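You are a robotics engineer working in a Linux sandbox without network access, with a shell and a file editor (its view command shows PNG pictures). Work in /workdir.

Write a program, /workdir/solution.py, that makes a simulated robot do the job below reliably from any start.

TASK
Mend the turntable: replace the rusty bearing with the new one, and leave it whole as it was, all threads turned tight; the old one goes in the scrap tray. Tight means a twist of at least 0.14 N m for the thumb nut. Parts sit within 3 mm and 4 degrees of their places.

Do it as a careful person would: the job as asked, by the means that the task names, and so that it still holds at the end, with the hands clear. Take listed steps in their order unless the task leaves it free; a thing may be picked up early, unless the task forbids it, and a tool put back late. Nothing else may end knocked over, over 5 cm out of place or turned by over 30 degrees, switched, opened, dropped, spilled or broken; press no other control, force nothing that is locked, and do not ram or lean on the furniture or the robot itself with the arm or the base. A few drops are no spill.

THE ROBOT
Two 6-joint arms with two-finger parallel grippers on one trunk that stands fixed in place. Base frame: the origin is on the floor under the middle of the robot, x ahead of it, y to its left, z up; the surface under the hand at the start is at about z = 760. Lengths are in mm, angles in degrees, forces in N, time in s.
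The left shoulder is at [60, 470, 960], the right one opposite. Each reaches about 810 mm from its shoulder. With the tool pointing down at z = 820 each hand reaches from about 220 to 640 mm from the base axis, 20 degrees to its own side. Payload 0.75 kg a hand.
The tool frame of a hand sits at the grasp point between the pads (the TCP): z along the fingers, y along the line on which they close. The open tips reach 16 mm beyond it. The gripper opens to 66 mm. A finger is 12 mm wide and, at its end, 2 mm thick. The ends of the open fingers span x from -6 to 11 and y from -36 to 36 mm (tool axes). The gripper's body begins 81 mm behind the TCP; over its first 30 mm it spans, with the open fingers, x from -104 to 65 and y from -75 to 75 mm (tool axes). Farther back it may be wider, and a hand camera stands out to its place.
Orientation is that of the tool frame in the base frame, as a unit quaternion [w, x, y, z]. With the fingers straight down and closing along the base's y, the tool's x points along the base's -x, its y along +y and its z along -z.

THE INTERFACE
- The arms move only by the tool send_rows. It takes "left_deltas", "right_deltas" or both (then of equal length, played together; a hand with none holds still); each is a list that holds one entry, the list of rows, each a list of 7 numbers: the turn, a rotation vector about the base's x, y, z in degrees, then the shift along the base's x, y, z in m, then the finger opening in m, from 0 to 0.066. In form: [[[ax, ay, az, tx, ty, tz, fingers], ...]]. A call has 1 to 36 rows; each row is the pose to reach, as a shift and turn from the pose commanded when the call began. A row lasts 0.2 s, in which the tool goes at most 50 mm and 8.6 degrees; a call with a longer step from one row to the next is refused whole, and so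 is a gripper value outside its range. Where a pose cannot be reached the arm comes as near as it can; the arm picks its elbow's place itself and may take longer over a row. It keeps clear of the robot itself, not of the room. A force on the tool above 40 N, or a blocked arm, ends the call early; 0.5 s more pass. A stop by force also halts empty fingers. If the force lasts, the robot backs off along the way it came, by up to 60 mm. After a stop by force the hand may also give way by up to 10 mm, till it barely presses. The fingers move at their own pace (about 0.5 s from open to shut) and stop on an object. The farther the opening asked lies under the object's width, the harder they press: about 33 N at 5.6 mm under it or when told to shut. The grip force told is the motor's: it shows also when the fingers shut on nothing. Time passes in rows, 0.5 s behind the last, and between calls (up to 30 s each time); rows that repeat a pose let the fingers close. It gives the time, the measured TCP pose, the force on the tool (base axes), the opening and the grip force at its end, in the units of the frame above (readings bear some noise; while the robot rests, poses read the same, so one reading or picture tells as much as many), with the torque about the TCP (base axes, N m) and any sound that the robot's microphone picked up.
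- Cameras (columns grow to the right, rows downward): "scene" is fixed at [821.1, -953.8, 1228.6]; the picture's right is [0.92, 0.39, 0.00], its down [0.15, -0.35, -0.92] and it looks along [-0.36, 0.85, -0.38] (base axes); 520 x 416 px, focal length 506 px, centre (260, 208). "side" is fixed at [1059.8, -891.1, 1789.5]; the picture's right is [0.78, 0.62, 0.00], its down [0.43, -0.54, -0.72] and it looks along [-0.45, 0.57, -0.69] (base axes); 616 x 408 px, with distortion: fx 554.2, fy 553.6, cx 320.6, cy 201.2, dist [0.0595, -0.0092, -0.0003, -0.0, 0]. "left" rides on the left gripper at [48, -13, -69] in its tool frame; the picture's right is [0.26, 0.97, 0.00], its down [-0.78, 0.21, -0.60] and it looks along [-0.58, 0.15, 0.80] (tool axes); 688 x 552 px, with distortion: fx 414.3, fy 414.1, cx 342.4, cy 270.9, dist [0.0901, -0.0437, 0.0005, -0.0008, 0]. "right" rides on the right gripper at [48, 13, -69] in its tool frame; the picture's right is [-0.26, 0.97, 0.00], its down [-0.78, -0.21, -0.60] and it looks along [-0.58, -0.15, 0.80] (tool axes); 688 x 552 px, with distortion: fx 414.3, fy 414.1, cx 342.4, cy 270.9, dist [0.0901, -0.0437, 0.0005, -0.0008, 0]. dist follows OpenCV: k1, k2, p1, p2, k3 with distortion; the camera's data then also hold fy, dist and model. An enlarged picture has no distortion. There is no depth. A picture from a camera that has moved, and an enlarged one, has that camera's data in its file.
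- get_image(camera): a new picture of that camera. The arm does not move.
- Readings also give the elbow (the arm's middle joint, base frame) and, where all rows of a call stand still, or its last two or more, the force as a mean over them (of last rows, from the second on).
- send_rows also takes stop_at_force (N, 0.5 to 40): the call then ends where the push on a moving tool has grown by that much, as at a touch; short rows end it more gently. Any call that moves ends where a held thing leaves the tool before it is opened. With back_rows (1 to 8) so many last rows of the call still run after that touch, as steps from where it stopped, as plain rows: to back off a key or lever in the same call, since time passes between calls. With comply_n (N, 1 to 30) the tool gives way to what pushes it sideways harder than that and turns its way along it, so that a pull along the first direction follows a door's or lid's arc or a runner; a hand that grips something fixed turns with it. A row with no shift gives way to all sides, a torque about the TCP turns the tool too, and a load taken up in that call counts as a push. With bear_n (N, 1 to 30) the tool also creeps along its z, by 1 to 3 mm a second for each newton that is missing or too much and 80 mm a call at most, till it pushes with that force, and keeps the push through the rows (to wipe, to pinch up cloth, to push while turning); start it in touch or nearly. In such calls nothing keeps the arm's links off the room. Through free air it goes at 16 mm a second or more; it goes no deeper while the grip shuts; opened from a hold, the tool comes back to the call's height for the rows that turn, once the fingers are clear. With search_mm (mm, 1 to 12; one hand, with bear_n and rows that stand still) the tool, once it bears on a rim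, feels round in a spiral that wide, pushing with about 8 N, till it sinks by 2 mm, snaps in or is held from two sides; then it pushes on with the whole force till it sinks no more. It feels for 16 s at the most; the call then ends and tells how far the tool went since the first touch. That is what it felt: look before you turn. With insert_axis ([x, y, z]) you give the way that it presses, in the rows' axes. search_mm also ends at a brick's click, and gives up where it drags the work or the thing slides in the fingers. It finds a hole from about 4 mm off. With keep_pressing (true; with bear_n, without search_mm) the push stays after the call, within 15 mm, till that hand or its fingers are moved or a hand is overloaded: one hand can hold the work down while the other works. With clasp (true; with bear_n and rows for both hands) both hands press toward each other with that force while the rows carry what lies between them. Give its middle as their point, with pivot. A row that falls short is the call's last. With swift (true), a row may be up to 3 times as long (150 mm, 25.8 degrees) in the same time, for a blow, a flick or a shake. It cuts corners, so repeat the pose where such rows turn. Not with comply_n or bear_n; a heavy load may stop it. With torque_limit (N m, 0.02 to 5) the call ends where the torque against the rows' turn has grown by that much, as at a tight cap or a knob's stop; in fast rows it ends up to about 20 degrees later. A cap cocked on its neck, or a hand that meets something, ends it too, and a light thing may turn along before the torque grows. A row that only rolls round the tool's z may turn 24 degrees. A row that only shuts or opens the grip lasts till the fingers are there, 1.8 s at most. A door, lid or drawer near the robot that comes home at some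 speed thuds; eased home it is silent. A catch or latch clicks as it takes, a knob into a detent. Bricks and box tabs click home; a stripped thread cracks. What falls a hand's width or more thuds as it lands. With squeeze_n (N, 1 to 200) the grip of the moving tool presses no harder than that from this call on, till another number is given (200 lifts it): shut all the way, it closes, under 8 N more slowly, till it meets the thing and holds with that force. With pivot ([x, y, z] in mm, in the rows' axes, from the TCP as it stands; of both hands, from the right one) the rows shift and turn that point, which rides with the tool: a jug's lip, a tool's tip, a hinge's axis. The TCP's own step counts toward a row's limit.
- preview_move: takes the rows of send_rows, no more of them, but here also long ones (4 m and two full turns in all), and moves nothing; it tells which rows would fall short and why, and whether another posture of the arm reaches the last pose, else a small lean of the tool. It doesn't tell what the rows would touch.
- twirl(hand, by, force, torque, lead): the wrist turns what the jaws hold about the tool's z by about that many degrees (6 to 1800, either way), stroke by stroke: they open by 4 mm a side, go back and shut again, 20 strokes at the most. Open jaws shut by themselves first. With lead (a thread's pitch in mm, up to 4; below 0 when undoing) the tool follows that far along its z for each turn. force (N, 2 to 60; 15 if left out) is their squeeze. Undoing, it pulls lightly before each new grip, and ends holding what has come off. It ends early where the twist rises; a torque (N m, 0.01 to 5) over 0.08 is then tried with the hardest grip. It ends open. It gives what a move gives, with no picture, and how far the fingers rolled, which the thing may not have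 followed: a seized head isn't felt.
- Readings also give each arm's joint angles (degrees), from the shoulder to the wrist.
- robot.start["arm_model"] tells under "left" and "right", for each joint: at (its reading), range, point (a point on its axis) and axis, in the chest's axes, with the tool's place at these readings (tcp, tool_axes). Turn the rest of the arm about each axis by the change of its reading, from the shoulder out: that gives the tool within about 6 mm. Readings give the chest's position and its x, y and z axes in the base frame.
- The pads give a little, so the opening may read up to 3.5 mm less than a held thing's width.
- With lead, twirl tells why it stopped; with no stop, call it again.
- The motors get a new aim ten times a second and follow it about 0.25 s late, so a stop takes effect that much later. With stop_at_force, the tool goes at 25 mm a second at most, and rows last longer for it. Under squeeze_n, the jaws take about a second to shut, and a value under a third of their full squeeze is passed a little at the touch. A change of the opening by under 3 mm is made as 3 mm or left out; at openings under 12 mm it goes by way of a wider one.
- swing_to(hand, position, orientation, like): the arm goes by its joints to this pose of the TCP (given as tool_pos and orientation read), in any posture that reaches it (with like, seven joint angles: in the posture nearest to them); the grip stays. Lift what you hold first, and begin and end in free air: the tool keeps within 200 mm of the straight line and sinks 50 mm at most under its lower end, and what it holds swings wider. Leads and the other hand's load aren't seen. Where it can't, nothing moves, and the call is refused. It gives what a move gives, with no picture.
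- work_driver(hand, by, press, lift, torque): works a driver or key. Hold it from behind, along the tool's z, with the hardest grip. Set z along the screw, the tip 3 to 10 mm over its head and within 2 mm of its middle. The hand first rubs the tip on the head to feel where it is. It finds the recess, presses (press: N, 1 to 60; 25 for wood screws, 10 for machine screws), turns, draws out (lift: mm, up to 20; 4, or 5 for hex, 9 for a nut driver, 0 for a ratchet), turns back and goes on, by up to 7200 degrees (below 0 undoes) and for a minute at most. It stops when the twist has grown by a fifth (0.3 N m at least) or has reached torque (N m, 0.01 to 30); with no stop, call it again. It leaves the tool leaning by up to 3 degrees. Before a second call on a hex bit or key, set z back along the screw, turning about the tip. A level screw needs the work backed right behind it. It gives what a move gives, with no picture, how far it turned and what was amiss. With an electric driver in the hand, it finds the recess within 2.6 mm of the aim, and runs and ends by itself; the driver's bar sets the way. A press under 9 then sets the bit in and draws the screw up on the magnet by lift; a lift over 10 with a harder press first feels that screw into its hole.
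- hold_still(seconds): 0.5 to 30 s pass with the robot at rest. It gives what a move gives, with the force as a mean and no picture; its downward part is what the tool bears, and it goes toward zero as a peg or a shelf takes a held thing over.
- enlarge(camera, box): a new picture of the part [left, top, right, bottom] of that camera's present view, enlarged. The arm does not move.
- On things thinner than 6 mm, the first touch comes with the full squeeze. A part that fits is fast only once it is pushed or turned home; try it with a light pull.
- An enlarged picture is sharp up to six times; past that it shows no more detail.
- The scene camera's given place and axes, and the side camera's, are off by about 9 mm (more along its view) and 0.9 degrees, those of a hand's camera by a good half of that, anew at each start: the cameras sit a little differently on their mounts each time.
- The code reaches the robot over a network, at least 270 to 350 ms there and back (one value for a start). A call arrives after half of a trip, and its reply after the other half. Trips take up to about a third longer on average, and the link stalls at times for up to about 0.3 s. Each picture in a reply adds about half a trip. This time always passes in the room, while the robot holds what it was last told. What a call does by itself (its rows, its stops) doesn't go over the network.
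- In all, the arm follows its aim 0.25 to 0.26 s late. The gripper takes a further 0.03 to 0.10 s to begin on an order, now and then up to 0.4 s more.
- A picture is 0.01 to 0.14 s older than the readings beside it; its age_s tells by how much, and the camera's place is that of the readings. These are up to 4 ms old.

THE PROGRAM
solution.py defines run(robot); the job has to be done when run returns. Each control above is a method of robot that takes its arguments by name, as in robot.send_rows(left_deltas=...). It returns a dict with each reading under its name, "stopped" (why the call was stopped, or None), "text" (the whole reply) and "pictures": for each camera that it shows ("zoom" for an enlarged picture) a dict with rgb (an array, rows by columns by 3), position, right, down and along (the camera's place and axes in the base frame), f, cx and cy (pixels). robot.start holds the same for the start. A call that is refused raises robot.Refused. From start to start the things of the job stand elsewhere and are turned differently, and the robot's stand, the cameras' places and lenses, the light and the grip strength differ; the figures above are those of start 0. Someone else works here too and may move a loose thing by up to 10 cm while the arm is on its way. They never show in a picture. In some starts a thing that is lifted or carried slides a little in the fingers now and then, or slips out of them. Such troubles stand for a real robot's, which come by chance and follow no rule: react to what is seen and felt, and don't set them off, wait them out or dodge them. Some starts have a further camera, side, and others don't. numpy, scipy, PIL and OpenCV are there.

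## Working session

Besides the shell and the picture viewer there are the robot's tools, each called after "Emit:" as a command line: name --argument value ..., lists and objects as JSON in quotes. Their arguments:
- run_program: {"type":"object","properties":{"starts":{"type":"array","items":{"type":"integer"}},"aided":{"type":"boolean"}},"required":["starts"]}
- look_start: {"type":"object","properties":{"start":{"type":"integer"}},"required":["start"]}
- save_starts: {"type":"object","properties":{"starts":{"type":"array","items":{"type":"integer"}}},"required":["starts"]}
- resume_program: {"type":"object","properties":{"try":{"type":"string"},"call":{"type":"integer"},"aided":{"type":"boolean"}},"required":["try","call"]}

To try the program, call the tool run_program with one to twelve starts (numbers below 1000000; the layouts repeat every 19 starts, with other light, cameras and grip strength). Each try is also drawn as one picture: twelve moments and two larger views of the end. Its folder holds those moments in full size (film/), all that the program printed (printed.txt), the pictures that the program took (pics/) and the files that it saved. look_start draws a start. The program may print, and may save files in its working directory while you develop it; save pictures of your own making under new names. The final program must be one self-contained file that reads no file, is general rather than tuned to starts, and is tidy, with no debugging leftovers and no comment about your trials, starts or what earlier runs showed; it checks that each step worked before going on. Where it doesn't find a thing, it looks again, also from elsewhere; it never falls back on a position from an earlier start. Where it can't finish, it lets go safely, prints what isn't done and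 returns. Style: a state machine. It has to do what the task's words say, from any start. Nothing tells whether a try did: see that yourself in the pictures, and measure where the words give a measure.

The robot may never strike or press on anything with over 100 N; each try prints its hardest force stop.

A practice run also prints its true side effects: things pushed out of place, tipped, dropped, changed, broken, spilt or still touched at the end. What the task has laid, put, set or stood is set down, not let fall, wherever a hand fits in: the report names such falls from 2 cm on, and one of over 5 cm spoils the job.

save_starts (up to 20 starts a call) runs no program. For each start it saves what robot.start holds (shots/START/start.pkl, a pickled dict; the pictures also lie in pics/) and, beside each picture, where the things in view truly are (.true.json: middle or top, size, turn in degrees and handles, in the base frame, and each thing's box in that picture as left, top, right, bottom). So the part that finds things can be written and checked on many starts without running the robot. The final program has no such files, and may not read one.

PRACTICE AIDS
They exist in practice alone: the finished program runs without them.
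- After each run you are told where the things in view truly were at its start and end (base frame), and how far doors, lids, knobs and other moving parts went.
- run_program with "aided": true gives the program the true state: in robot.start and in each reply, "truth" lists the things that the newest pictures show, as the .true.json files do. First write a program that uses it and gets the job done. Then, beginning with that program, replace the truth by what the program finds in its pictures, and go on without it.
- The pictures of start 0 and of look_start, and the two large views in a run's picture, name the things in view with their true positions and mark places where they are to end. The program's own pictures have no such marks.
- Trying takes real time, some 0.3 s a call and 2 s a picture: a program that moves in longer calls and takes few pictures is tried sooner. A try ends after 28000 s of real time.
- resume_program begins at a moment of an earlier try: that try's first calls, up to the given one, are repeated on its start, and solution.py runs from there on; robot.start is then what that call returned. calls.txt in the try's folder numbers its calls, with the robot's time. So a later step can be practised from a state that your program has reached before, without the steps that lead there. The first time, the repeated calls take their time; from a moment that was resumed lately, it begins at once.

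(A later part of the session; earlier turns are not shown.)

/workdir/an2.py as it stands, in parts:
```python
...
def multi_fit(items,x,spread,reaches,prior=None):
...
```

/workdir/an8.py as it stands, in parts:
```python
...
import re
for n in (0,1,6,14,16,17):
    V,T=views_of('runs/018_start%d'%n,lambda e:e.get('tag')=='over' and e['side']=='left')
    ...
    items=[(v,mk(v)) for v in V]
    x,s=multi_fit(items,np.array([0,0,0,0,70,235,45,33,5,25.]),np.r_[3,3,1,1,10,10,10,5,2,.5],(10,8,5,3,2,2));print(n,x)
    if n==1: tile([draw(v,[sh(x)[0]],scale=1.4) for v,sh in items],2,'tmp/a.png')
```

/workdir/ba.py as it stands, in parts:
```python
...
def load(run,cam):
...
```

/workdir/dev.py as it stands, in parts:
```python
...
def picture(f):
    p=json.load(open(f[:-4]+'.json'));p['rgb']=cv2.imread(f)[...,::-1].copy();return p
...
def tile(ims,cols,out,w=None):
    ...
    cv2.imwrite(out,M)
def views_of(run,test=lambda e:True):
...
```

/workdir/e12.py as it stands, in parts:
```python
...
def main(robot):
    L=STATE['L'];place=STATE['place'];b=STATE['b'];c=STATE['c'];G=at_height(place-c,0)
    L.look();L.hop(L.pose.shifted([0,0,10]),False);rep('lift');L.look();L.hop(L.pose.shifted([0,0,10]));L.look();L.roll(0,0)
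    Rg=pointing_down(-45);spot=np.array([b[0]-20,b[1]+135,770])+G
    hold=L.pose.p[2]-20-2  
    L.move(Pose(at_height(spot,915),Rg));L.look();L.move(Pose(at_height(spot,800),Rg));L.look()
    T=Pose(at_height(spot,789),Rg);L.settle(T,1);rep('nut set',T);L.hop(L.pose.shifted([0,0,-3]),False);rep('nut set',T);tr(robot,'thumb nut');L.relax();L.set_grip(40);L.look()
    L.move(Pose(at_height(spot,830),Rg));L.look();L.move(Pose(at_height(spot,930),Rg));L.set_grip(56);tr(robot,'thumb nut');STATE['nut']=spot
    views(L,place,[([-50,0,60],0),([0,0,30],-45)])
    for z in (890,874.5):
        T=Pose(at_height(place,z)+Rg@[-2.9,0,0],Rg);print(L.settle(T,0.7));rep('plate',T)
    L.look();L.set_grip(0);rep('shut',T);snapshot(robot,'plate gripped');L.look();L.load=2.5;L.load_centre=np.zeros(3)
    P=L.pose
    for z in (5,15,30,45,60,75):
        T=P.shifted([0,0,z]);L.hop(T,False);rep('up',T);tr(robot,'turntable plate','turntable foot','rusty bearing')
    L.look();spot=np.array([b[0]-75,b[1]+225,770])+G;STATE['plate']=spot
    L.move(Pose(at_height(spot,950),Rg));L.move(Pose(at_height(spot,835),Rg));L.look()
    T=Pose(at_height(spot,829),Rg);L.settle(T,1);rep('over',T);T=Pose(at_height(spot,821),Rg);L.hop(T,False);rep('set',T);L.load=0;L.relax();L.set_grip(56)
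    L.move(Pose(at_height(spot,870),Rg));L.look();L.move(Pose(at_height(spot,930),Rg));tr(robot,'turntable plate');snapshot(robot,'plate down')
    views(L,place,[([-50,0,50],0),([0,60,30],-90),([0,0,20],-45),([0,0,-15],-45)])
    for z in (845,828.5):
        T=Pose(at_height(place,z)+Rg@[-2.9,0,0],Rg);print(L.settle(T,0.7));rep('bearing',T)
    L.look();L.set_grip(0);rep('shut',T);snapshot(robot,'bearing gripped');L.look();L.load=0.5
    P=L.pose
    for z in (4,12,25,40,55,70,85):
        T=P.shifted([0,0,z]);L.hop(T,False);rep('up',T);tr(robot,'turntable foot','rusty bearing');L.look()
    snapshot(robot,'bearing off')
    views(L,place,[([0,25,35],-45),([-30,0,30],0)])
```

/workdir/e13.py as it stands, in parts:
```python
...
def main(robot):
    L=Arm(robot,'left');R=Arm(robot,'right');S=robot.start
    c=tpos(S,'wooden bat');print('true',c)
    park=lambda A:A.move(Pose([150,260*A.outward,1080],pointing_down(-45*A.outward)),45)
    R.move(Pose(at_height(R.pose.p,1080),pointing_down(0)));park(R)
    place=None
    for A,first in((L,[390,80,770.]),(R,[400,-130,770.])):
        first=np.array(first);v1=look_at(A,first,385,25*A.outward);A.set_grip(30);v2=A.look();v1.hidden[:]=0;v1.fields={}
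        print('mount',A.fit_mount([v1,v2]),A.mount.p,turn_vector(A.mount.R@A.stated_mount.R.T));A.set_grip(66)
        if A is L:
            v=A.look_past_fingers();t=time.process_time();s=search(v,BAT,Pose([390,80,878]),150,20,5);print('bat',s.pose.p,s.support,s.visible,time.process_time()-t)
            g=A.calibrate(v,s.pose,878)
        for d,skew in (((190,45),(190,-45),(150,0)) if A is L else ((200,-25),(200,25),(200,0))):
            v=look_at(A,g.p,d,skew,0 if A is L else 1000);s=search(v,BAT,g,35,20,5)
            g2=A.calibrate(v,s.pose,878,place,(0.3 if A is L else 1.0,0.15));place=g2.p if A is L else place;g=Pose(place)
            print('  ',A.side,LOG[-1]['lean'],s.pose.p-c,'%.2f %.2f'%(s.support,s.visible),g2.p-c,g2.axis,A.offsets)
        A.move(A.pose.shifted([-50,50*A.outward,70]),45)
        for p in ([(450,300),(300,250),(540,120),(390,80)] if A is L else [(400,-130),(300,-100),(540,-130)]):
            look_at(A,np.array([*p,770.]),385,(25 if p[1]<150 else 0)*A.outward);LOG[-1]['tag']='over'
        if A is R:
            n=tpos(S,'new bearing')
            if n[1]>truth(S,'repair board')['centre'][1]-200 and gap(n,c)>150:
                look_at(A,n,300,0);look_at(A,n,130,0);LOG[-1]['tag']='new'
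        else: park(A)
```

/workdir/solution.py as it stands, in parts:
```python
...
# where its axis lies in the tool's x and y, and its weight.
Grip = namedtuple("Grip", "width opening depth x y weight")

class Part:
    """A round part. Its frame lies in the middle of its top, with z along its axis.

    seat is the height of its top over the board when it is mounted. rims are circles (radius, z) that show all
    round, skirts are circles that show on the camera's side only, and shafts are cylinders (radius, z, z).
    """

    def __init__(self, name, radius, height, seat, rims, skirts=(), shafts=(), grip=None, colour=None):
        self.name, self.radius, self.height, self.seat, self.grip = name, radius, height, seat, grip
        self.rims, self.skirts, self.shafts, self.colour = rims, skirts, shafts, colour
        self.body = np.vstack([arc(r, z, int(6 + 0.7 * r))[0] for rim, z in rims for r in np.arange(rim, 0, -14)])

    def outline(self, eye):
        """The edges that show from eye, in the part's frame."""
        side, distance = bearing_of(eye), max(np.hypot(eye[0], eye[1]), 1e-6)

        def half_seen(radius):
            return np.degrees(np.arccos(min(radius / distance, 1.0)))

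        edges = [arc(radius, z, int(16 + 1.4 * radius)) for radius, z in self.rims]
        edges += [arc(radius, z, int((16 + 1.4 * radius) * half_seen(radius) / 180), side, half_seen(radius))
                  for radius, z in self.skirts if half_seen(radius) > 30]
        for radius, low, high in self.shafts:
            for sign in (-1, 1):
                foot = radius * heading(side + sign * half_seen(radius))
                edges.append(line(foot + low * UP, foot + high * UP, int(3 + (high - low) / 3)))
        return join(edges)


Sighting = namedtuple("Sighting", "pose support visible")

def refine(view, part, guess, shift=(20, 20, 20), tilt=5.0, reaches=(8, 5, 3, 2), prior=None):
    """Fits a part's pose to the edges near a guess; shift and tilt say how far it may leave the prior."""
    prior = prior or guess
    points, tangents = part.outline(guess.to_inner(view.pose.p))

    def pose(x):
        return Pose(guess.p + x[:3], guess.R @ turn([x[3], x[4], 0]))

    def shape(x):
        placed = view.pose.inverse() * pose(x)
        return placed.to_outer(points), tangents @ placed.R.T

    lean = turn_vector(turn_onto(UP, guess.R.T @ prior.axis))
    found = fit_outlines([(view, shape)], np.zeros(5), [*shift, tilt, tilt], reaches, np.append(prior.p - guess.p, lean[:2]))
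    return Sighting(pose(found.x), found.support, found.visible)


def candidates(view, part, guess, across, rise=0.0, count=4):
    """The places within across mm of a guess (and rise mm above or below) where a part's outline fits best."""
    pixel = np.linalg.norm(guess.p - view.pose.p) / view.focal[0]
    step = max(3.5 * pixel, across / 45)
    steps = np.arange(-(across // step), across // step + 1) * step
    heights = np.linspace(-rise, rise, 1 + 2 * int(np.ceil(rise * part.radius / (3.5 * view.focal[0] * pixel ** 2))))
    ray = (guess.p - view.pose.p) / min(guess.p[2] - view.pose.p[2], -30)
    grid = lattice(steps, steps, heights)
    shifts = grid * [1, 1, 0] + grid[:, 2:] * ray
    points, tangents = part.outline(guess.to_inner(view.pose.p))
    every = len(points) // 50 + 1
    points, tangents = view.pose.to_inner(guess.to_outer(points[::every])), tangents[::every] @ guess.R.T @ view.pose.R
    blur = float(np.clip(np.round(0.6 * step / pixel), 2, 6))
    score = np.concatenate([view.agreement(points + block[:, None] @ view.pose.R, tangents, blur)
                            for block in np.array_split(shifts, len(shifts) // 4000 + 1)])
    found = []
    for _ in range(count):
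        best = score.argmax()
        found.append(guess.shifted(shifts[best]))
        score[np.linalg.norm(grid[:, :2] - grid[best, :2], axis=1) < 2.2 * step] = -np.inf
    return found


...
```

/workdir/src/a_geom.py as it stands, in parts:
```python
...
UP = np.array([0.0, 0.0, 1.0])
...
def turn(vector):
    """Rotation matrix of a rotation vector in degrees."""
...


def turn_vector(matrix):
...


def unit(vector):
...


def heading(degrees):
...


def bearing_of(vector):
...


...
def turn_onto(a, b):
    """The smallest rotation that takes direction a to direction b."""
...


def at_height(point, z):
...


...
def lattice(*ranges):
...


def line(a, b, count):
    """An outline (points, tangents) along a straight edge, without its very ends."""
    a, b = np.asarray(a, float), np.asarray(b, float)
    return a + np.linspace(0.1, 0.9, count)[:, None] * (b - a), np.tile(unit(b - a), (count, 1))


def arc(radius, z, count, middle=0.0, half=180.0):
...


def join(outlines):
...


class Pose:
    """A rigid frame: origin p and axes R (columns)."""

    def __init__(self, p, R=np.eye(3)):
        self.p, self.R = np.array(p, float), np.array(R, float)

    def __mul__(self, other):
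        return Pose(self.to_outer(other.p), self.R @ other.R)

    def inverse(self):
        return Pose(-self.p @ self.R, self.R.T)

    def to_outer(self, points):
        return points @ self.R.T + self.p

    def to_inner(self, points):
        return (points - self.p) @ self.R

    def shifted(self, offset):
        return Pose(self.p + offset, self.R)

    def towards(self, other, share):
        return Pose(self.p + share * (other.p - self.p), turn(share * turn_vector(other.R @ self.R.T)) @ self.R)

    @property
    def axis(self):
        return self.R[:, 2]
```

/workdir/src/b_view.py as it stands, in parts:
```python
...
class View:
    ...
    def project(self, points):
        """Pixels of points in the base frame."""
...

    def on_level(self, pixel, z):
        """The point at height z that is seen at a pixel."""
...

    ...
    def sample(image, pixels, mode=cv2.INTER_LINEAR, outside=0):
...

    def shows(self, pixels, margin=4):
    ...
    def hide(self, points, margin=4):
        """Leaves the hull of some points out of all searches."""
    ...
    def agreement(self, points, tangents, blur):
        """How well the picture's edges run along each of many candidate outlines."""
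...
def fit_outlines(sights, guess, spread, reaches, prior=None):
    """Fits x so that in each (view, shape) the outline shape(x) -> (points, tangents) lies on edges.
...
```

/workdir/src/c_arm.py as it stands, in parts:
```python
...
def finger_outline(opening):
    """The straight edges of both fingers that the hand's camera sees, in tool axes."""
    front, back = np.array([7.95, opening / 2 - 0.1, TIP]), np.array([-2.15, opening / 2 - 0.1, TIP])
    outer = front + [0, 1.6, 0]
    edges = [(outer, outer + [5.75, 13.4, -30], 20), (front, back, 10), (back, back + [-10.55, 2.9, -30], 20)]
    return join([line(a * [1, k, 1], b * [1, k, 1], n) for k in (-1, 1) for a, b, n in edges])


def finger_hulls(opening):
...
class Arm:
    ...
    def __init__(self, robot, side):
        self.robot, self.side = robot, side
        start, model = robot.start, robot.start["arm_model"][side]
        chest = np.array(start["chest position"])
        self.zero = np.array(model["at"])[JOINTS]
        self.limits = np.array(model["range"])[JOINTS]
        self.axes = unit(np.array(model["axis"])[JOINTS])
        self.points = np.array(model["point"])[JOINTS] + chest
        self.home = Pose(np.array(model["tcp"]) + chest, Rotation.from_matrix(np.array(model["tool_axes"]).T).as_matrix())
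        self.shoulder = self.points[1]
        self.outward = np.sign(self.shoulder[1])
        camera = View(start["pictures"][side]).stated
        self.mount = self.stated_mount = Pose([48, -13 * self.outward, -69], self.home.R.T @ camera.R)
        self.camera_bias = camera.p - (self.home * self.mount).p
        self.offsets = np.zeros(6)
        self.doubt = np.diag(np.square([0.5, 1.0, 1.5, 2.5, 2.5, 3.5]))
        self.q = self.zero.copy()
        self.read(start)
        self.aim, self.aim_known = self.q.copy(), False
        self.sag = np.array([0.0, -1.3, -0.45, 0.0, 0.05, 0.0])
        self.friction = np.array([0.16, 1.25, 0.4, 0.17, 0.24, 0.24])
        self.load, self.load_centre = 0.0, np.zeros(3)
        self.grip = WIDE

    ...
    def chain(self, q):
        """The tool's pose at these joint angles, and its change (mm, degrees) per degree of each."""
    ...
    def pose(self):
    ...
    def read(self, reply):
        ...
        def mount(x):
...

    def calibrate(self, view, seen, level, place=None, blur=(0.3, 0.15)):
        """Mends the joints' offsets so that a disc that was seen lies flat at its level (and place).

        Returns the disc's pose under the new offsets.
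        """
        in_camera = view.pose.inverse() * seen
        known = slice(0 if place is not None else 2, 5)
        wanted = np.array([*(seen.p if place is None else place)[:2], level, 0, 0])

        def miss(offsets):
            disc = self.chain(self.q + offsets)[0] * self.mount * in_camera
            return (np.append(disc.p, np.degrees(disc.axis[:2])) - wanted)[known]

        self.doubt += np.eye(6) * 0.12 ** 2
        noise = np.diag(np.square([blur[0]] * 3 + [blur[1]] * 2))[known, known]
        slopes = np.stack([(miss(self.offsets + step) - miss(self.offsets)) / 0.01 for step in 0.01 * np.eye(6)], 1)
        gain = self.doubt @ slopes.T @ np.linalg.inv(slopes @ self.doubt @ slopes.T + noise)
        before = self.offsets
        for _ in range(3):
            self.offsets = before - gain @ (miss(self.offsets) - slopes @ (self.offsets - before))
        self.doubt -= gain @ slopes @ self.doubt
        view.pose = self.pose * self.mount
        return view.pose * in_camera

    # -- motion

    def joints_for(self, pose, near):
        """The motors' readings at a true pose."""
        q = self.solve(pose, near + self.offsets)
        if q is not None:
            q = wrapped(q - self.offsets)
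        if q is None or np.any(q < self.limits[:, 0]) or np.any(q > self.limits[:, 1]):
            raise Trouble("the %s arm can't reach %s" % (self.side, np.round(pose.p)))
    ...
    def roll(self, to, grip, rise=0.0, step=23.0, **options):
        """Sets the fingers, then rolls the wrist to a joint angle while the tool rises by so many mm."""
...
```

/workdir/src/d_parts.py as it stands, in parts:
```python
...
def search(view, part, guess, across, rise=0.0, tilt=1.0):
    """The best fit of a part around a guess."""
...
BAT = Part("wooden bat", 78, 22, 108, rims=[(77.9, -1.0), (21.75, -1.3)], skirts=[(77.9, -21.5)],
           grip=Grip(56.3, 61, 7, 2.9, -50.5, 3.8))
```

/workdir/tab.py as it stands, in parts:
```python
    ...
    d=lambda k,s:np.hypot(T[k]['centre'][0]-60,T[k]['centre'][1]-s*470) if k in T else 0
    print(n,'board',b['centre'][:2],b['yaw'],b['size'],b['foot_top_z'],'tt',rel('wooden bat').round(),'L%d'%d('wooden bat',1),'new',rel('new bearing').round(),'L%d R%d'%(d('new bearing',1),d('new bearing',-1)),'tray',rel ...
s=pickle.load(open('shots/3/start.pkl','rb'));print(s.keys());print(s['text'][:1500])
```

View /workdir/tmp/a.png

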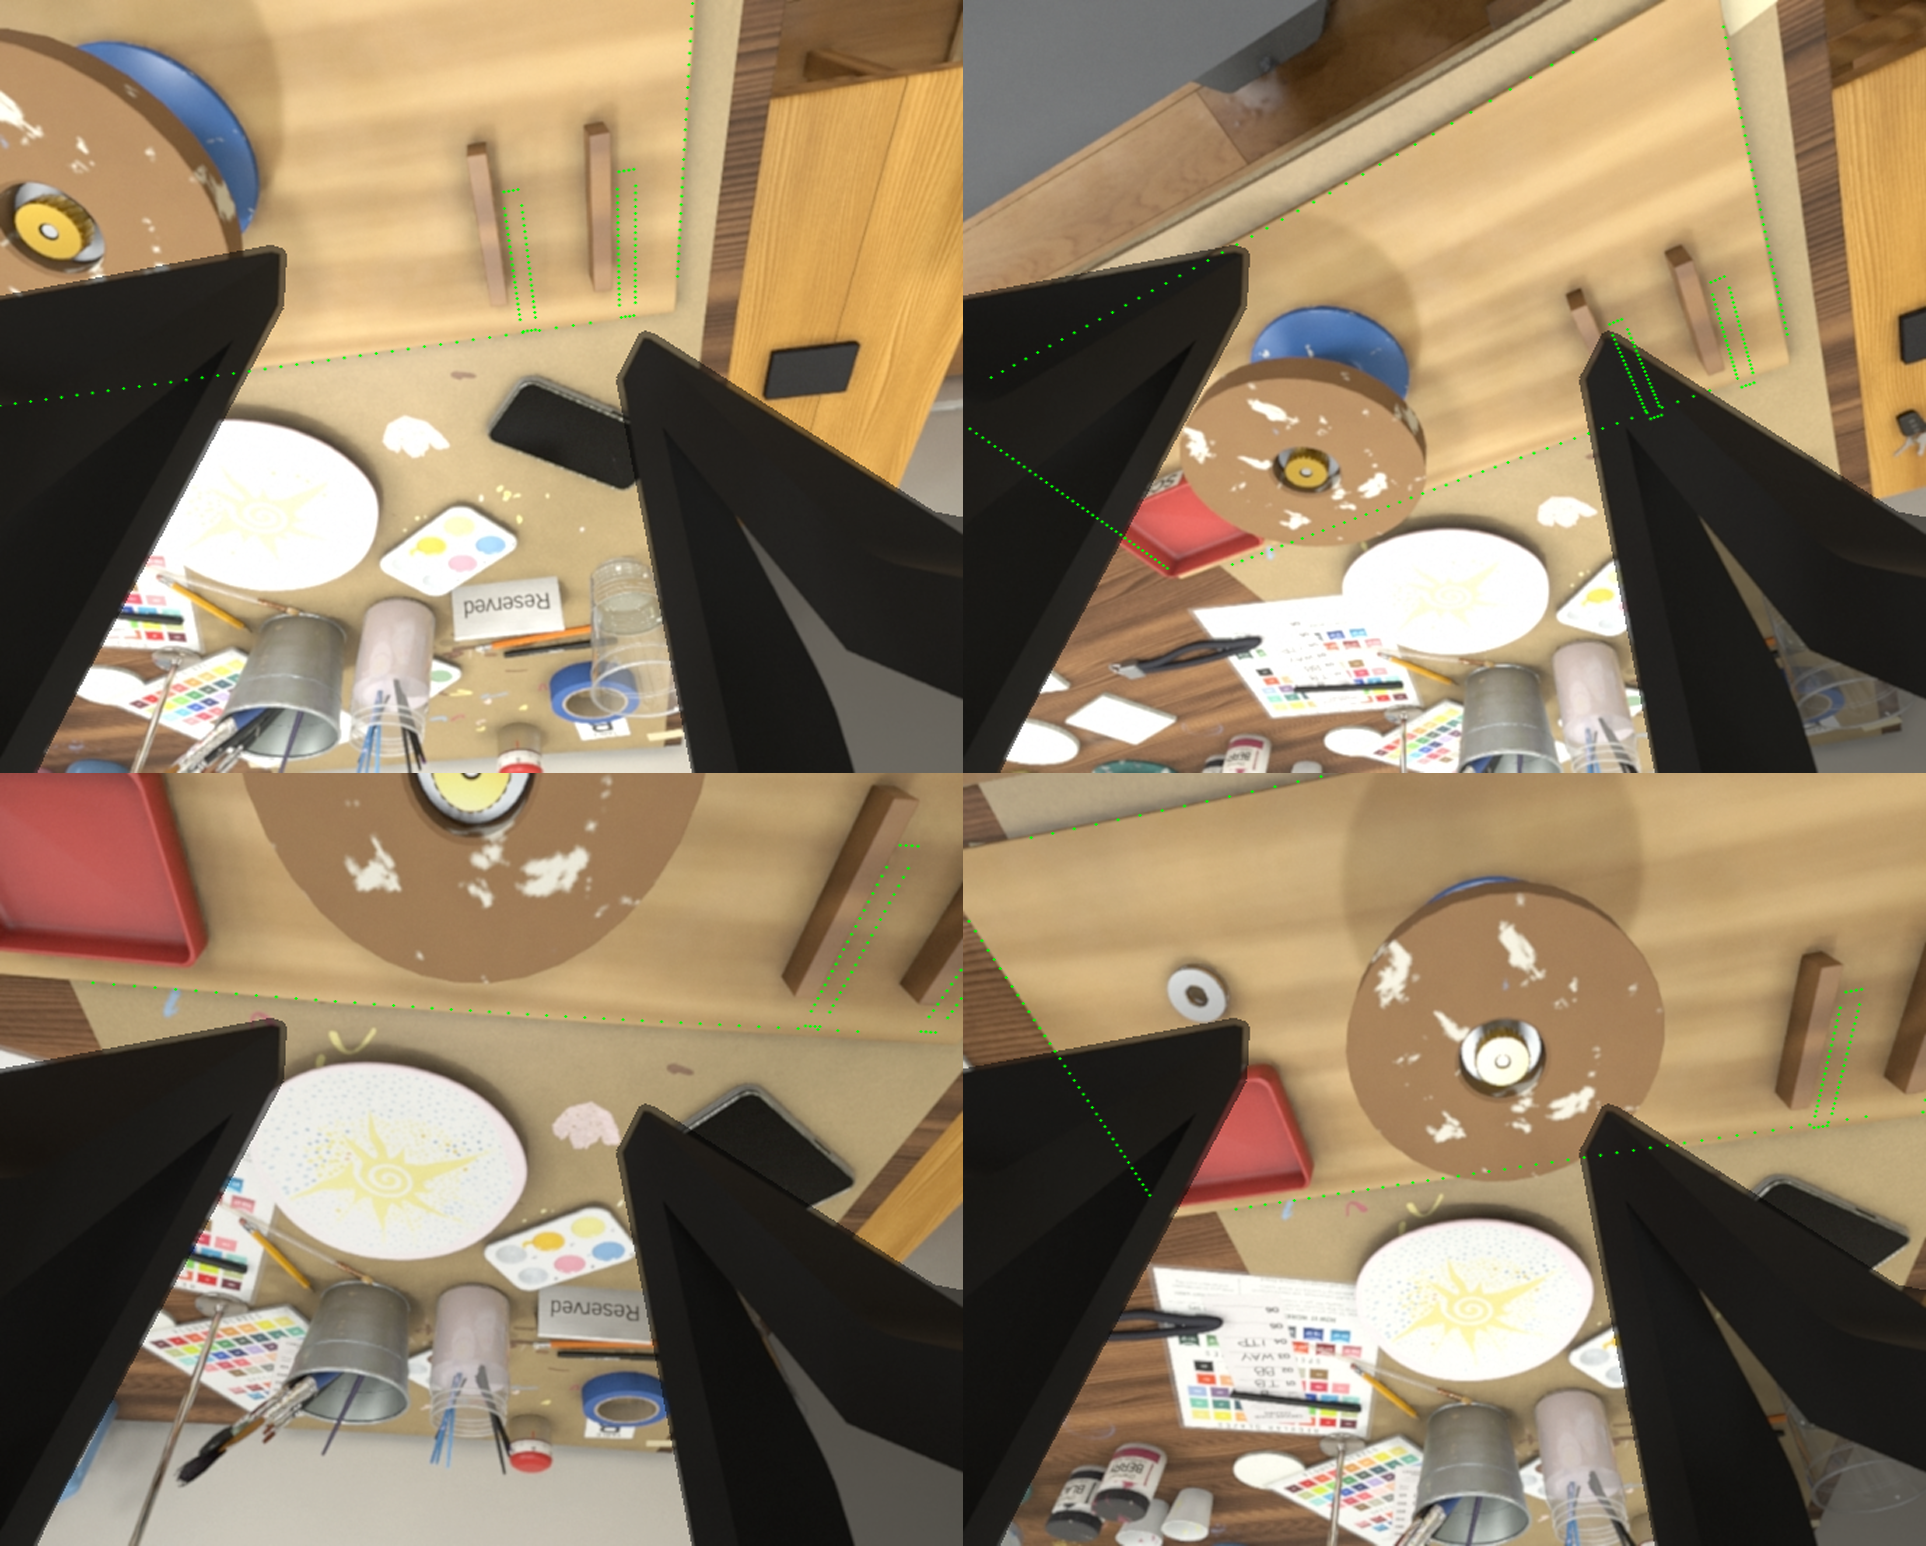

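```bash
cd /workdir && sed -i 's/70,235,45,33,5,25./52,220,50,35,6,25./; s/for n in (0,1,6,14,16,17)/for n in (0,1,6,7,12,14,16,17)/; s/scale=1.4) for v,sh in items\],2/scale=1) for v,sh in items],4/' an8.py && python3 an8.py | grep -v inl
```

```text
0 [ -3.23  -2.15  -1.48  -0.31  52.3  221.07  51.57  34.97   5.4   25.04]
1 [ -3.25  -2.02  -1.66  -0.8   50.86 220.84  50.37  34.75   5.29  24.77]
6 [  4.18   4.15  -3.53   2.66  52.06 216.36  48.72  35.15   6.03  24.57]
7 [ -0.8    2.33  -3.84   1.04  53.63 218.89  52.85  35.16   6.42  24.77]
12 [ -6.21  -0.36  -2.41  -2.99  48.9  220.41  49.42  35.32   5.58  24.38]
14 [ -3.9    6.73  -1.93   1.66  64.79 213.68  50.05  31.28   5.17  24.74]
16 [ -0.08  -4.77  -4.23  -3.38  39.52 228.84  50.35  35.43   3.5   24.55]
17 [  1.63   7.66  -3.86   2.21  56.34 212.39  55.33  38.98   6.05  25.02]
```

```bash
cd /workdir && python3 - <<'E'
s=open('src/c_arm.py').read()
a=s.index('    def calibrate(');b=s.index('    # -- motion')
s=s[:a]+'''    def new_mark(self, place, doubt):
        """Tells the calibration where the turntable stands, to within so many mm."""
        self.mark = np.array(place[:2], float)
        self.doubt[6:], self.doubt[:, 6:] = 0, 0
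        self.doubt[6:, 6:] = np.eye(2) * doubt ** 2

    def calibrate(self, view, seen, level):
        """Mends the joints' offsets and the mark, so that a disc that was seen lies flat at its level on the mark."""
        in_camera = view.pose.inverse() * seen

        def miss(x):
            disc = self.chain(self.q + x[:6])[0] * self.mount * in_camera
            return np.append(disc.p - [x[6], x[7], level], np.degrees(disc.axis[:2]))

        self.doubt[:6, :6] += np.eye(6) * 0.1 ** 2
        distance = np.linalg.norm(in_camera.p)
        noise = np.diag(np.square([0.003 * distance] * 3 + [0.1 + 0.001 * distance] * 2))
        x = before = np.append(self.offsets, self.mark)
        for _ in range(3):
            slopes = np.stack([(miss(x + step) - miss(x)) / 0.01 for step in 0.01 * np.eye(8)], 1)
            gain = self.doubt @ slopes.T @ np.linalg.inv(slopes @ self.doubt @ slopes.T + noise)
            x = before - gain @ (miss(x) - slopes @ (x - before))
        self.offsets, self.mark = x[:6], x[6:]
        self.doubt -= gain @ slopes @ self.doubt
        view.pose = self.pose * self.mount
        return view.pose * in_camera

'''+s[b:]
s=s.replace('''        self.offsets = np.zeros(6)
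        self.doubt = np.diag(np.square([0.5, 1.0, 1.5, 2.5, 2.5, 3.5]))
''','''        self.offsets, self.mark = np.zeros(6), np.zeros(2)
        self.doubt = np.diag(np.square([0.5, 1.0, 1.5, 2.5, 2.5, 4.0, 1000, 1000]))
''')
open('src/c_arm.py','w').write(s)
E
cat >> dev.py <<'E'
class FakeRobot:
    def __init__(s,start): s.start=start
def arm_of(run,side,cls=None,*a):
    L=pickle.load(open(run+'/log.pkl','rb'));st=dict(L[0]['r']);st['pictures']={k:picture(run+'/pics/000_%s.png'%k) for k in('left','right')}
    return (cls or Arm)(FakeRobot(st),side,*a)
E
cat > an9.py <<'E'
from dev import *
from an2 import multi_fit
def recal(n,use,verbose=False):
    run='runs/018_start%d'%n;V,T=views_of(run);c=np.array([*T['wooden bat']['centre'][:2],878]);A=arm_of(run,'left');V=[v for v in V if v.e['side']=='left'];A.mount=V[-1].mount
    for k in use:
        v=V[k];A.q=v.e['q'];v.pose=A.pose*A.mount
        if k==use[0]: v.hidden[:]=0;[v.hide(A.mount.to_inner(h)) for h in finger_hulls(v.opening)]
        s=search(v,BAT,Pose(c),35,20,5)
        if s.support<0.75 or s.visible<0.5: continue
        if k==use[0]: A.new_mark(s.pose.p,1000)
        g=A.calibrate(v,s.pose,878)
        if verbose: print(k,'%.2f %.2f'%(s.support,s.visible),s.pose.p-c,g.p-c,np.degrees(g.axis[:2]),A.offsets,np.sqrt(np.diag(A.doubt)))
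    for v in V: A.q=v.e['q'];v.pose=A.pose*A.mount
    return A,V,T
if __name__=='__main__':
  for n in (0,1,6,7,12,14,16,17):
   for use in ([2,3,4,5],[2,3,4,5,6,7,8,9]):
    A,V,T=recal(n,use,n==12 and len(use)>4);b=T['repair board'];g=A.mark-T['wooden bat']['centre'][:2]
    def mk(v):
        def sh(x):
            B=Pose([b['centre'][0]+g[0]+x[0],b['centre'][1]+g[1]+x[1],770+x[2]],turn([0,0,b['yaw']+90+x[3]]))
            cx,cy,hl,sp,hw,h=x[4:];E=[]
            C=[(-140,-310,0),(140,-310,0),(140,310,0),(-140,310,0)]
            E+=[line(C[i],C[(i+1)%4],40) for i in range(4)]
            for s in(-1,1):
                C=[(cx-hl,cy+s*sp-hw,h),(cx+hl,cy+s*sp-hw,h),(cx+hl,cy+s*sp+hw,h),(cx-hl,cy+s*sp+hw,h)]
                E+=[line(C[i],C[(i+1)%4],[20,4][i%2]) for i in range(4)]
            p,t=join(E);Q=v.pose.inverse()*B;return Q.to_outer(p),t@Q.R.T
        return sh
    x,s=multi_fit([(v,mk(v)) for v in V[6:]],np.array([0,0,0,0,52,220,50,35,6,25.]),np.r_[3,3,1,1,10,10,10,5,2,.5],(10,8,5,3,2,2));print(n,len(use),x,g,A.offsets)
E
python3 an9.py | grep -v inl
```

```text
0 4 [ -2.75  -1.01  -0.09   0.24  50.34 220.74  49.73  34.85   5.4   25.22] [3.91 3.1 ] [ 0.03  0.11 -0.18 -1.17  0.04  2.36]
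0 8 [ -0.16   0.5   -1.51   0.43  49.72 220.02  49.78  35.01   5.37  25.64] [4.9  2.36] [ 0.04  0.4  -0.7  -1.26  0.19  2.56]
1 4 [ -1.03   1.34  -2.59  -0.03  49.99 219.65  49.81  34.98   4.86  25.74] [4.88 2.96] [ 0.    0.16 -0.32 -1.22 -0.56  1.52]
1 8 [ -0.08   0.92  -1.43  -0.06  49.9  220.11  49.75  34.98   5.31  25.47] [5.66 2.29] [-0.    0.21 -0.5  -1.29 -0.63  1.47]
6 4 [  1.42  -0.37  -1.36   1.42  49.87 220.64  49.9   34.94   5.73  24.91] [8.4  8.46] [-0.02  0.04  0.17 -2.96 -1.02 -0.42]
6 8 [  1.58  -0.74  -2.     1.27  49.88 220.36  49.88  34.97   5.88  25.94] [8.95 7.84] [ 0.03  0.18 -0.02 -3.01 -1.07 -0.6 ]
7 4 [ -1.4    0.22  -2.84   0.63  50.66 220.34  49.91  35.     5.97  25.3 ] [9.72 7.51] [ 0.01  0.01  0.09 -2.74 -0.59  1.87]
7 8 [ -0.39  -0.01  -2.54   0.68  50.71 220.26  50.2   35.05   6.04  24.69] [9.92 7.58] [ 0.03 -0.13  0.24 -2.79 -0.81  2.01]
12 4 [ -0.5    0.11  -1.43  -1.21  49.93 220.51  49.81  35.05   5.38  24.94] [ 1.01 -5.85] [-0.02  0.05 -0.2   2.22 -1.24 -2.19]
2 0.88 0.94 [ 6.24 14.6   1.39] [ 5.38 -3.42  0.04] [ 0.01 -0.06] [-0.    0.09 -0.09  1.64 -2.04  0.02] [0.51 0.72 1.04 0.41 0.56 3.99 4.63 8.16]
3 0.96 0.73 [ 5.74 -5.49 -0.76] [ 1.49 -6.14 -0.04] [-0.3  -0.02] [-0.   -0.01 -0.11  2.2  -1.46 -2.04] [0.52 0.62 0.96 0.22 0.43 0.96 3.83 4.03]
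4 0.98 0.73 [ 1.38 -6.64 -0.02] [ 1.19 -5.91 -0.06] [-0.08  0.14] [-0.03  0.01 -0.16  2.16 -1.3  -2.18] [0.52 0.61 0.95 0.18 0.4  0.8  3.73 3.89]
5 0.99 0.65 [ 1.4  -5.63  0.08] [ 1.   -5.81 -0.  ] [-0.11  0.  ] [-0.02  0.05 -0.2   2.22 -1.24 -2.19] [0.52 0.57 0.92 0.16 0.38 0.8  3.67 3.82]
7 0.95 1.00 [ 1.6  -5.65 -0.27] [ 1.36 -6.12 -0.01] [ 0.38 -0.14] [-0.01  0.03 -0.2   2.2  -1.27 -2.33] [0.53 0.38 0.49 0.17 0.28 0.36 3.33 3.32]
9 0.89 1.00 [ 0.75 -5.83 -0.46] [ 1.36 -5.81  0.03] [ 0.56 -0.07] [ 0.01 -0.06 -0.12  2.11 -1.36 -2.35] [0.53 0.35 0.49 0.16 0.25 0.34 3.32 3.29]
12 8 [  0.28   0.11  -1.68  -1.19  50.37 220.44  50.3   35.09   5.33  25.07] [ 1.25 -5.75] [ 0.01 -0.06 -0.12  2.11 -1.36 -2.35]
14 4 [ -1.82   3.39  -2.38   0.52  54.39 220.51  54.94  35.33   5.96  25.07] [8.71 8.9 ] [-0.03  0.24  0.   -3.23 -0.98 -0.5 ]
14 8 [ -1.67   1.88  -1.5    0.25  49.29 220.43  49.82  35.5    6.06  25.22] [9.6  7.99] [ 0.03  0.42 -0.24 -3.28 -1.04 -0.75]
16 4 [ -0.73  -0.7   -2.08  -0.09  50.09 220.1   49.89  34.7    5.44  25.72] [15.51  1.68] [ 0.01  0.32 -0.61 -0.9  -3.5   3.56]
16 8 [  0.28  -0.22  -1.38  -0.03  49.95 220.26  50.02  34.84   5.41  25.41] [15.94  1.71] [ 0.01  0.24 -0.57 -1.02 -3.6   3.7 ]
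17 4 [  0.28   1.25  -1.97   0.81  49.61 220.73  49.58  34.89   5.81  25.21] [1.18 7.52] [-0.02  0.2  -0.13 -2.6   1.32  0.66]
17 8 [  1.02   1.3   -2.17   0.75  49.8  220.41  49.79  35.03   5.73  25.48] [1.79 6.91] [-0.    0.37 -0.45 -2.64  1.39  0.61]
```

```bash
cd /workdir
cat > src/d_parts.py <<'E'


# ---------------------------------------------------------------- the things of the job

BOARD_TOP = 770.0
BOARD_HALF = np.array([140.0, 310.0])
RAIL_REST = np.array([50.0, 220.0, 25.0])       # the middle of the rails' top, on the board
TRAY_HALF = np.array([60.0, 50.0])
TRAY_FLOOR, TRAY_RIM = 4.0, 26.0

# How a part is gripped: its width there, the opening on the way in, how far the tips go below its top,
# where its axis lies in the tool's x and y, and its weight.
Grip = namedtuple("Grip", "width opening depth x y weight")


class Thing:
    """Something to keep clear of; body holds points on its upper faces."""

    def __init__(self, name, body):
        self.name, self.body = name, body


class Part(Thing):
    """A round part. Its frame lies in the middle of its top, with z along its axis.

    seat is the height of its top over the board when it is mounted. rims are circles (radius, z) that show all
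    round, skirts are circles that show on the camera's side only, and shafts are cylinders (radius, z, z).
    rust is the range of red over blue in its colour.
    """

    def __init__(self, name, radius, height, seat, rims, skirts=(), shafts=(), grip=None, rust=(0, np.inf)):
        super().__init__(name, np.vstack([arc(r, z, int(6 + 0.7 * r))[0] for rim, z in rims for r in np.arange(rim, 0, -14)]))
        self.radius, self.height, self.seat, self.grip = radius, height, seat, grip
        self.rims, self.skirts, self.shafts, self.rust = rims, skirts, shafts, rust
        self.hull = np.vstack([arc(r + 0.6, z, 24)[0] for r, z in [*rims, *skirts]])

    def outline(self, eye):
        """The edges that show from eye, in the part's frame."""
        side, distance = bearing_of(eye), max(np.hypot(eye[0], eye[1]), 1e-6)

        def half_seen(radius):
            return np.degrees(np.arccos(min(radius / distance, 1.0)))

        edges = [arc(radius, z, int(16 + 1.4 * radius)) for radius, z in self.rims]
        edges += [arc(radius, z, int((16 + 1.4 * radius) * half_seen(radius) / 180), side, half_seen(radius))
                  for radius, z in self.skirts if half_seen(radius) > 30]
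        for radius, low, high in self.shafts:
            for sign in (-1, 1):
                foot = radius * heading(side + sign * half_seen(radius))
                edges.append(line(foot + low * UP, foot + high * UP, int(3 + (high - low) / 3)))
        return join(edges)

    def has_its_colour(self, view, pose):
        pixels = view.project(pose.to_outer(arc(0.7 * self.radius, 0, 24)[0]))
        colours = view.sample(view.rgb, pixels)[view.shows(pixels)] + 5
        return len(colours) > 0 and self.rust[0] < np.median(colours[:, 0] / colours[:, 2]) < self.rust[1]


FOOT = Part("foot", 62, 107, 107, rims=[(61.85, -102.6), (29.8, -91.0), (2.87, 0)],
            shafts=[(5.95, -42, -15), (4.0, -9, -2)])
OLD = Part("rusty bearing", 17.5, 11, 51, rims=[(17.25, 0), (6.4, 0)], skirts=[(17.3, -10.3)],
           grip=Grip(34, 54, 8.5, 2.9, 0, 0.5), rust=(1.8, np.inf))
NEW = Part("new bearing", 17.5, 11, 51, rims=OLD.rims, skirts=OLD.skirts, grip=OLD.grip, rust=(0, 1.8))
PLATE = Part("plate", 56, 44, 95, rims=[(54.95, -9.0), (19.8, 0), (6.4, 0)], skirts=[(21.0, -1.2)],
             grip=Grip(41.5, 58, 7, 2.9, 0, 3.5))
NUT = Part("thumb nut", 14, 12, 108, rims=[(12.95, 0), (3.95, 0)], skirts=[(13.5, -11.7)],
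           grip=Grip(26.5, 42, 9.5, 0, 0, 0.4))
BAT = Part("wooden bat", 78, 22, 108, rims=[(77.9, -1.0), (21.75, -1.3)], skirts=[(77.9, -21.5)],
           grip=Grip(56.3, 61, 7, 2.9, -50.5, 3.8))

RAIL_EDGES = join([rectangle(RAIL_REST + [0, y, 0], (50, 5.5), 6) for y in (-35, 35)])
RAILS = Thing("rails", RAIL_EDGES[0])
TRAY = Thing("scrap tray", np.vstack([rectangle(TRAY_RIM * UP, TRAY_HALF - inset, 7)[0] for inset in (0, 3)]))
# The leaflet stands just past the board's right end, so all of that side counts as a wall.
WALL = Thing("leaflet", lattice(np.arange(-100, 141, 15), [-BOARD_HALF[1] - 25], np.arange(40, 256, 21.5)))


# ---------------------------------------------------------------- finding them in pictures

Sighting = namedtuple("Sighting", "pose support visible")


def refine(view, part, guess, shift=(20, 20, 20), tilt=5.0, reaches=(8, 5, 3, 2), prior=None):
    """Fits a part's pose to the edges near a guess; shift and tilt say how far it may leave the prior."""
    prior = prior or guess
    points, tangents = part.outline(guess.to_inner(view.pose.p))

    def pose(x):
        return Pose(guess.p + x[:3], guess.R @ turn([x[3], x[4], 0]))

    def shape(x):
        placed = view.pose.inverse() * pose(x)
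        return placed.to_outer(points), tangents @ placed.R.T

    lean = turn_vector(turn_onto(UP, guess.R.T @ prior.axis))
    found = fit_outlines([(view, shape)], np.zeros(5), [*shift, tilt, tilt], reaches, np.append(prior.p - guess.p, lean[:2]))
    return Sighting(pose(found.x), found.support, found.visible)


def peaks(grid, score, apart, count):
    """The indices of the best scores that lie well apart on a grid."""
    score = score.copy()
    for _ in range(count):
        best = score.argmax()
        yield best
        score[np.linalg.norm(grid[:, :2] - grid[best, :2], axis=1) < apart] = -np.inf


def candidates(view, part, guess, across, rise, count):
    """The places within across mm of a guess (and rise mm above or below) where a part's outline fits best."""
    pixel = np.linalg.norm(guess.p - view.pose.p) / view.focal[0]
    step = max(3.5 * pixel, across / 45)
    steps = np.arange(-(across // step), across // step + 1) * step
    heights = np.linspace(-rise, rise, 1 + 2 * int(rise * part.radius / (3.5 * view.focal[0] * pixel ** 2) + 0.7))
    ray = (guess.p - view.pose.p) / min(guess.p[2] - view.pose.p[2], -30)
    grid = lattice(steps, steps, heights if len(heights) > 1 else [0])
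    shifts = grid * [1, 1, 0] + grid[:, 2:] * ray
    points, tangents = part.outline(guess.to_inner(view.pose.p))
    every = len(points) // 50 + 1
    points, tangents = view.pose.to_inner(guess.to_outer(points[::every])), tangents[::every] @ guess.R.T @ view.pose.R
    blur = float(np.clip(np.round(0.6 * step / pixel), 2, 6))
    score = np.concatenate([view.agreement(points + block[:, None] @ view.pose.R, tangents, blur)
                            for block in np.array_split(shifts, len(shifts) // 4000 + 1)])
    return [guess.shifted(shifts[best]) for best in peaks(grid, score, 2.2 * step, count)]


def search(view, part, guess, across, rise=2.0, tilt=1.0):
    """The pose of a part around a guess, or None if nothing there looks like it."""
    found = [refine(view, part, start, (50, 50, rise / 2), tilt, (10, 6, 4, 2, 2),
                    Pose(at_height(start.p, guess.p[2]), guess.R))
             for start in candidates(view, part, guess, across, rise, 4 + int(across / 25))]
    found = [s for s in found if s.support > 0.7 and s.visible > 0.45 and part.has_its_colour(view, s.pose)]
    return max(found, key=lambda s: s.support * s.visible ** 0.5).pose if found else None


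def find_board(views, point):
    """The pose of the board, which has this point on it, from its edges and its rails; or None."""
    points, tangents = join([rectangle(np.zeros(3), BOARD_HALF, 15), RAIL_EDGES])

    def pose(x):
        return Pose([point[0] + x[0], point[1] + x[1], BOARD_TOP], turn([0, 0, x[2]]))

    def shape(view):
        return lambda x: (view.pose.to_inner(pose(x).to_outer(points)), tangents @ pose(x).R.T @ view.pose.R)

    shifts, yaws = lattice(np.arange(-98, 99, 7.0), np.arange(-210, 211, 7.0), [0]), np.arange(-10, 10.1, 2)
    score = np.zeros((len(yaws), len(shifts)))
    for row, yaw in zip(score, yaws):
        for view in views:
            seen, along = shape(view)([0, 0, yaw])
            row += view.agreement(seen[::2] + shifts[:, None] @ view.pose.R, along[::2], 4)
    grid = np.vstack([shifts + yaw * UP for yaw in yaws])
    found = max((fit_outlines([(view, shape(view)) for view in views], grid[best], [30, 30, 5], (10, 6, 4, 3, 3))
                 for best in peaks(grid, score.ravel(), 12, 6)), key=lambda fit: fit.support)
    return pose(found.x) if found.support > 0.4 else None


def redness(view, points):
    """1 where a point looks as red as the tray, -1 where it doesn't, 0 where it is hidden."""
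    pixels = view.project(points)
    return np.sign(view.sample(view.tone, pixels) @ [1, -2, 1] - 35) * view.shows(pixels)


def tray_match(view, middles, R):
    """How much of a tray at each of these places would be seen rightly, and how much wrongly."""
    inside = lattice(np.linspace(-54, 54, 10), np.linspace(-44, 44, 8), [TRAY_RIM / 2])
    around = rectangle(TRAY_RIM / 2 * UP, TRAY_HALF + 14, 12)[0]
    signs = np.repeat([1, -1], [len(inside), len(around)])
    match = redness(view, np.vstack([inside, around]) @ R.T + middles[..., None, :]) * signs
    return (match > 0).mean(-1), (match < 0).mean(-1)


def find_tray(view, board):
    """The pose of the tray, from its colour; or None."""
    spots = board.to_outer(lattice(*[np.arange(-half, half, 8) for half in BOARD_HALF + 40], [TRAY_RIM / 2]))
    red = spots[redness(view, spots) > 0]
    if len(red) < 80:
        return None
    middles = lattice(np.arange(-24, 25, 3), np.arange(-24, 25, 3), [0]) + at_height(np.median(red, 0), BOARD_TOP)
    yaws = np.arange(0, 180, 5)
    score = np.array([np.subtract(*tray_match(view, middles, turn([0, 0, yaw]))) for yaw in yaws])
    yaw = score.max(1).argmax()
    if score.max() < 0.8:
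        return None
    return Pose(middles[score[yaw] > score.max() - 0.02].mean(0), turn([0, 0, yaws[yaw]]))
E
python3 - <<'E'
s=open('src/a_geom.py').read()
s=s.replace('''class Pose:''','''def rectangle(middle, half, spacing):
    """The outline of a level rectangle, with points about so many mm apart."""
    corners = middle + np.array([[-1, -1, 0], [1, -1, 0], [1, 1, 0], [-1, 1, 0]]) * [*half, 0]
    return join([line(a, b, int(np.linalg.norm(b - a) / spacing) + 1) for a, b in zip(corners, np.roll(corners, 1, 0))])


class Pose:''')
s=s.replace('''    """An outline (points, tangents) along a straight edge, without its very ends."""
    a, b = np.asarray(a, float), np.asarray(b, float)
    return a + np.linspace(0.1, 0.9, count)[:, None] * (b - a), np.tile(unit(b - a), (count, 1))''','''    """An outline (points, tangents) along a straight edge."""
    return a + (np.arange(count)[:, None] + 0.5) / count * (b - a), np.tile(unit(b - a), (count, 1))''')
open('src/a_geom.py','w').write(s)
s=open('src/c_arm.py').read()
s=s.replace('''    edges = [(outer, outer + [5.75, 13.4, -30], 20), (front, back, 10), (back, back + [-10.55, 2.9, -30], 20)]
    return join([line(a * [1, k, 1], b * [1, k, 1], n) for k in (-1, 1) for a, b, n in edges])''','''    edges = [(outer, np.array([5.75, 13.4, -30]), 20), (front, back - front, 10), (back, np.array([-10.55, 2.9, -30]), 20)]
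    return join([line((start + 0.08 * way) * [1, k, 1], (start + 0.92 * way) * [1, k, 1], count)
                 for k in (-1, 1) for start, way, count in edges])''')
open('src/c_arm.py','w').write(s)
E
cat > an10.py <<'E'
from dev import *
import time
def cal(A,V,use,c,mark=None):
    A.mount=V[-1].mount;first=True
    if mark is not None: A.new_mark(mark,2)
    for k in use:
        v=V[k];A.q=v.e['q'];v.pose=A.pose*A.mount
        s=search(v,BAT,Pose(c),40,20,5)
        if s is None: print('nobat',k);continue
        if first and mark is None: A.new_mark(s.p,1000)
        first=False;A.calibrate(v,s,878)
    for v in V: A.q=v.e['q'];v.pose=A.pose*A.mount
def load(n):
    run='runs/018_start%d'%n;V,T=views_of(run);c=np.array([*T['wooden bat']['centre'][:2],878])
    VL=[v for v in V if v.e['side']=='left'];VR=[v for v in V if v.e['side']=='right'];L=arm_of(run,'left');R=arm_of(run,'right')
    cal(L,VL,[2,3,4,5],c);cal(R,VR,[2,3,4],c,L.mark);return L,R,VL,VR,T,np.r_[L.mark-c[:2],0]
if __name__=='__main__':
  for n in (0,1,6,7,12,14,16,17):
    L,R,VL,VR,T,g=load(n);t=time.process_time()
    B=find_board([VL[6],VL[7],VL[9]],L.mark);b=T['repair board']
    print(n,'board',B and (B.p-g)[:2]-b['centre'][:2],B and round(bearing_of(B.R[:,0])-b['yaw']-90,1),'%.1fs'%(time.process_time()-t))
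    for v in VR[5:]+VL[6:]:
        t=time.process_time();tr=find_tray(v,B);t1=time.process_time();c=v.on_level((344,170),781);nb=search(v,NEW,Pose(c),200,4);ob=search(v,OLD,Pose(c),200,4);nu=search(v,NUT,Pose(c),200,4)
        print('   ',v.e['side'],'tray',tr and ((tr.p-g)[:2]-T['scrap tray']['centre'][:2],round((bearing_of(tr.R[:,0])-T['scrap tray']['yaw']+90)%180-90)),'new',nb and nb.p-g-[*T['new bearing']['centre'][:2],781],'FALSE' if ob or nu else '',ob and B.to_inner(ob.p) ,nu and B.to_inner(nu.p))
E
python3 an10.py | sed 's/None/-/g; s/array//g' | grep -v 'tray - new -  - -'
```

```text
0 board [-2.65 -0.39] 0.3 0.9s
    right tray (([2.48, 2.61]), -3) new [-3.53 -0.04 -0.51]  - -
    right tray (([3.03, 3.15]), -3) new [-3.56 -0.2  -0.5 ]  - -
    left tray - new [329.41 148.39  -0.05]  - -
    left tray - new [-0.71  1.02 -0.24] FALSE [ 74.48 -75.72  11.39] -
1 board [-2.93  0.83] -0.3 0.9s
    right tray (([7.36, 0.34]), 4) new [ 1.57  1.35 -0.85]  - -
    right tray (([7.44, 5.19]), -6) new [ 0.69  1.2  -0.64] FALSE - [  15.57 -249.25   11.  ]
    right tray (([10.82,  4.34]), -1) new [346.46 -45.62   0.02] FALSE - [ 319.88 -217.14   11.01]
    right tray (([4.91, 0.75]), 4) new [ 2.42  0.88 -1.1 ]  - -
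    right tray - new [ 3.29  1.36 -2.31]  - -
    left tray - new [-0.13  1.08 -1.07]  - -
6 board [0.2  0.51] 1.3 0.9s
    right tray (([4.46, 1.17]), 1) new [-0.11 -1.93 -0.54]  - -
    right tray (([2.53, 4.59]), -89) new [-1.05  0.37 -0.23]  - -
    right tray (([ 6.55, -1.1 ]), -9) new - FALSE - [ 309.13 -221.07   10.82]
    right tray (([2.5 , 9.38]), -89) new [ 0.28 -1.17 -0.64]  - -
    left tray - new - FALSE - [ 11.21 354.7   10.76]
    left tray (([ 6.23, -0.06]), -4) new [ 2.65 -0.59 -0.03] FALSE [88.03 67.07 11.64] -
7 board [ -6.8  181.79] 1.0 0.9s
    right tray - new [-3.23 -1.89 -0.62]  - -
    right tray - new [-4.46  0.06 -0.26]  - -
    right tray - new [-3.16 -4.54 -1.04] FALSE - [ 297.52 -427.14   10.94]
    right tray - new [-1.7  -3.91 -1.95]  - -
    right tray - new [-1.27 -5.14 -5.03]  - -
    left tray - new - FALSE [ 39.55 145.23  10.71] -
    left tray - new [-0.09  1.73 -0.2 ]  - -
    left tray - new [-77.71  60.49   0.41]  - -
12 board [-1.94  0.38] -1.2 0.9s
    right tray (([0.22, 2.21]), -5) new -  - -
    right tray (([2.31, 2.59]), 0) new [-2.67  1.67 -0.77]  - -
    right tray - new - FALSE - [ 309.16 -244.29   11.24]
14 board [-5.69  2.31] 0.6 1.0s
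    right tray (([6.87, 1.21]), -1) new [-0.47 -1.34  0.32]  - -
    right tray (([10.43,  6.24]), -6) new [-0.07  2.23 -0.15] FALSE - [  15.64 -250.05   11.  ]
    right tray - new [-1.18 -4.09  0.14]  - -
    left tray - new - FALSE [  17.25 -116.17   11.17] -
    left tray - new [ 2.08  1.04 -0.36]  - -
    left tray (([8.78, 2.13]), -1) new [ 2.62  1.88 -0.81]  - -
16 board [-3.21 -1.29] 0.1 0.9s
    right tray (([ 1.34, -0.91]), -2) new [-1.26 -0.3   0.08]  - -
    right tray (([3.23, 0.47]), -7) new [-1.52  1.26 -0.46]  - -
    right tray - new [ 330.86 -275.44   -0.2 ] FALSE - [ 304.28 -214.34   11.08]
    left tray - new - FALSE [ 53.98 -61.97  11.5 ] -
    left tray - new [368.9   64.84  -0.05]  - -
    left tray - new [-1.37 -1.21 -1.47]  - -
17 board [-1.88  2.14] 0.5 0.9s
    right tray (([6.18, 0.27]), 2) new [ 1.43 -0.44 -0.43]  - -
    right tray - new [ 0.91 -0.14 -0.19]  - -
    right tray (([ 8.15, -3.29]), -3) new [ 1.25 -0.69 -0.3 ]  - -
    right tray - new [ 0.57 -1.78  0.18]  - -
    left tray - new [ 0.91  1.31 -0.31]  - -
    left tray - new [ 1.11  1.61 -0.93]  - -
```

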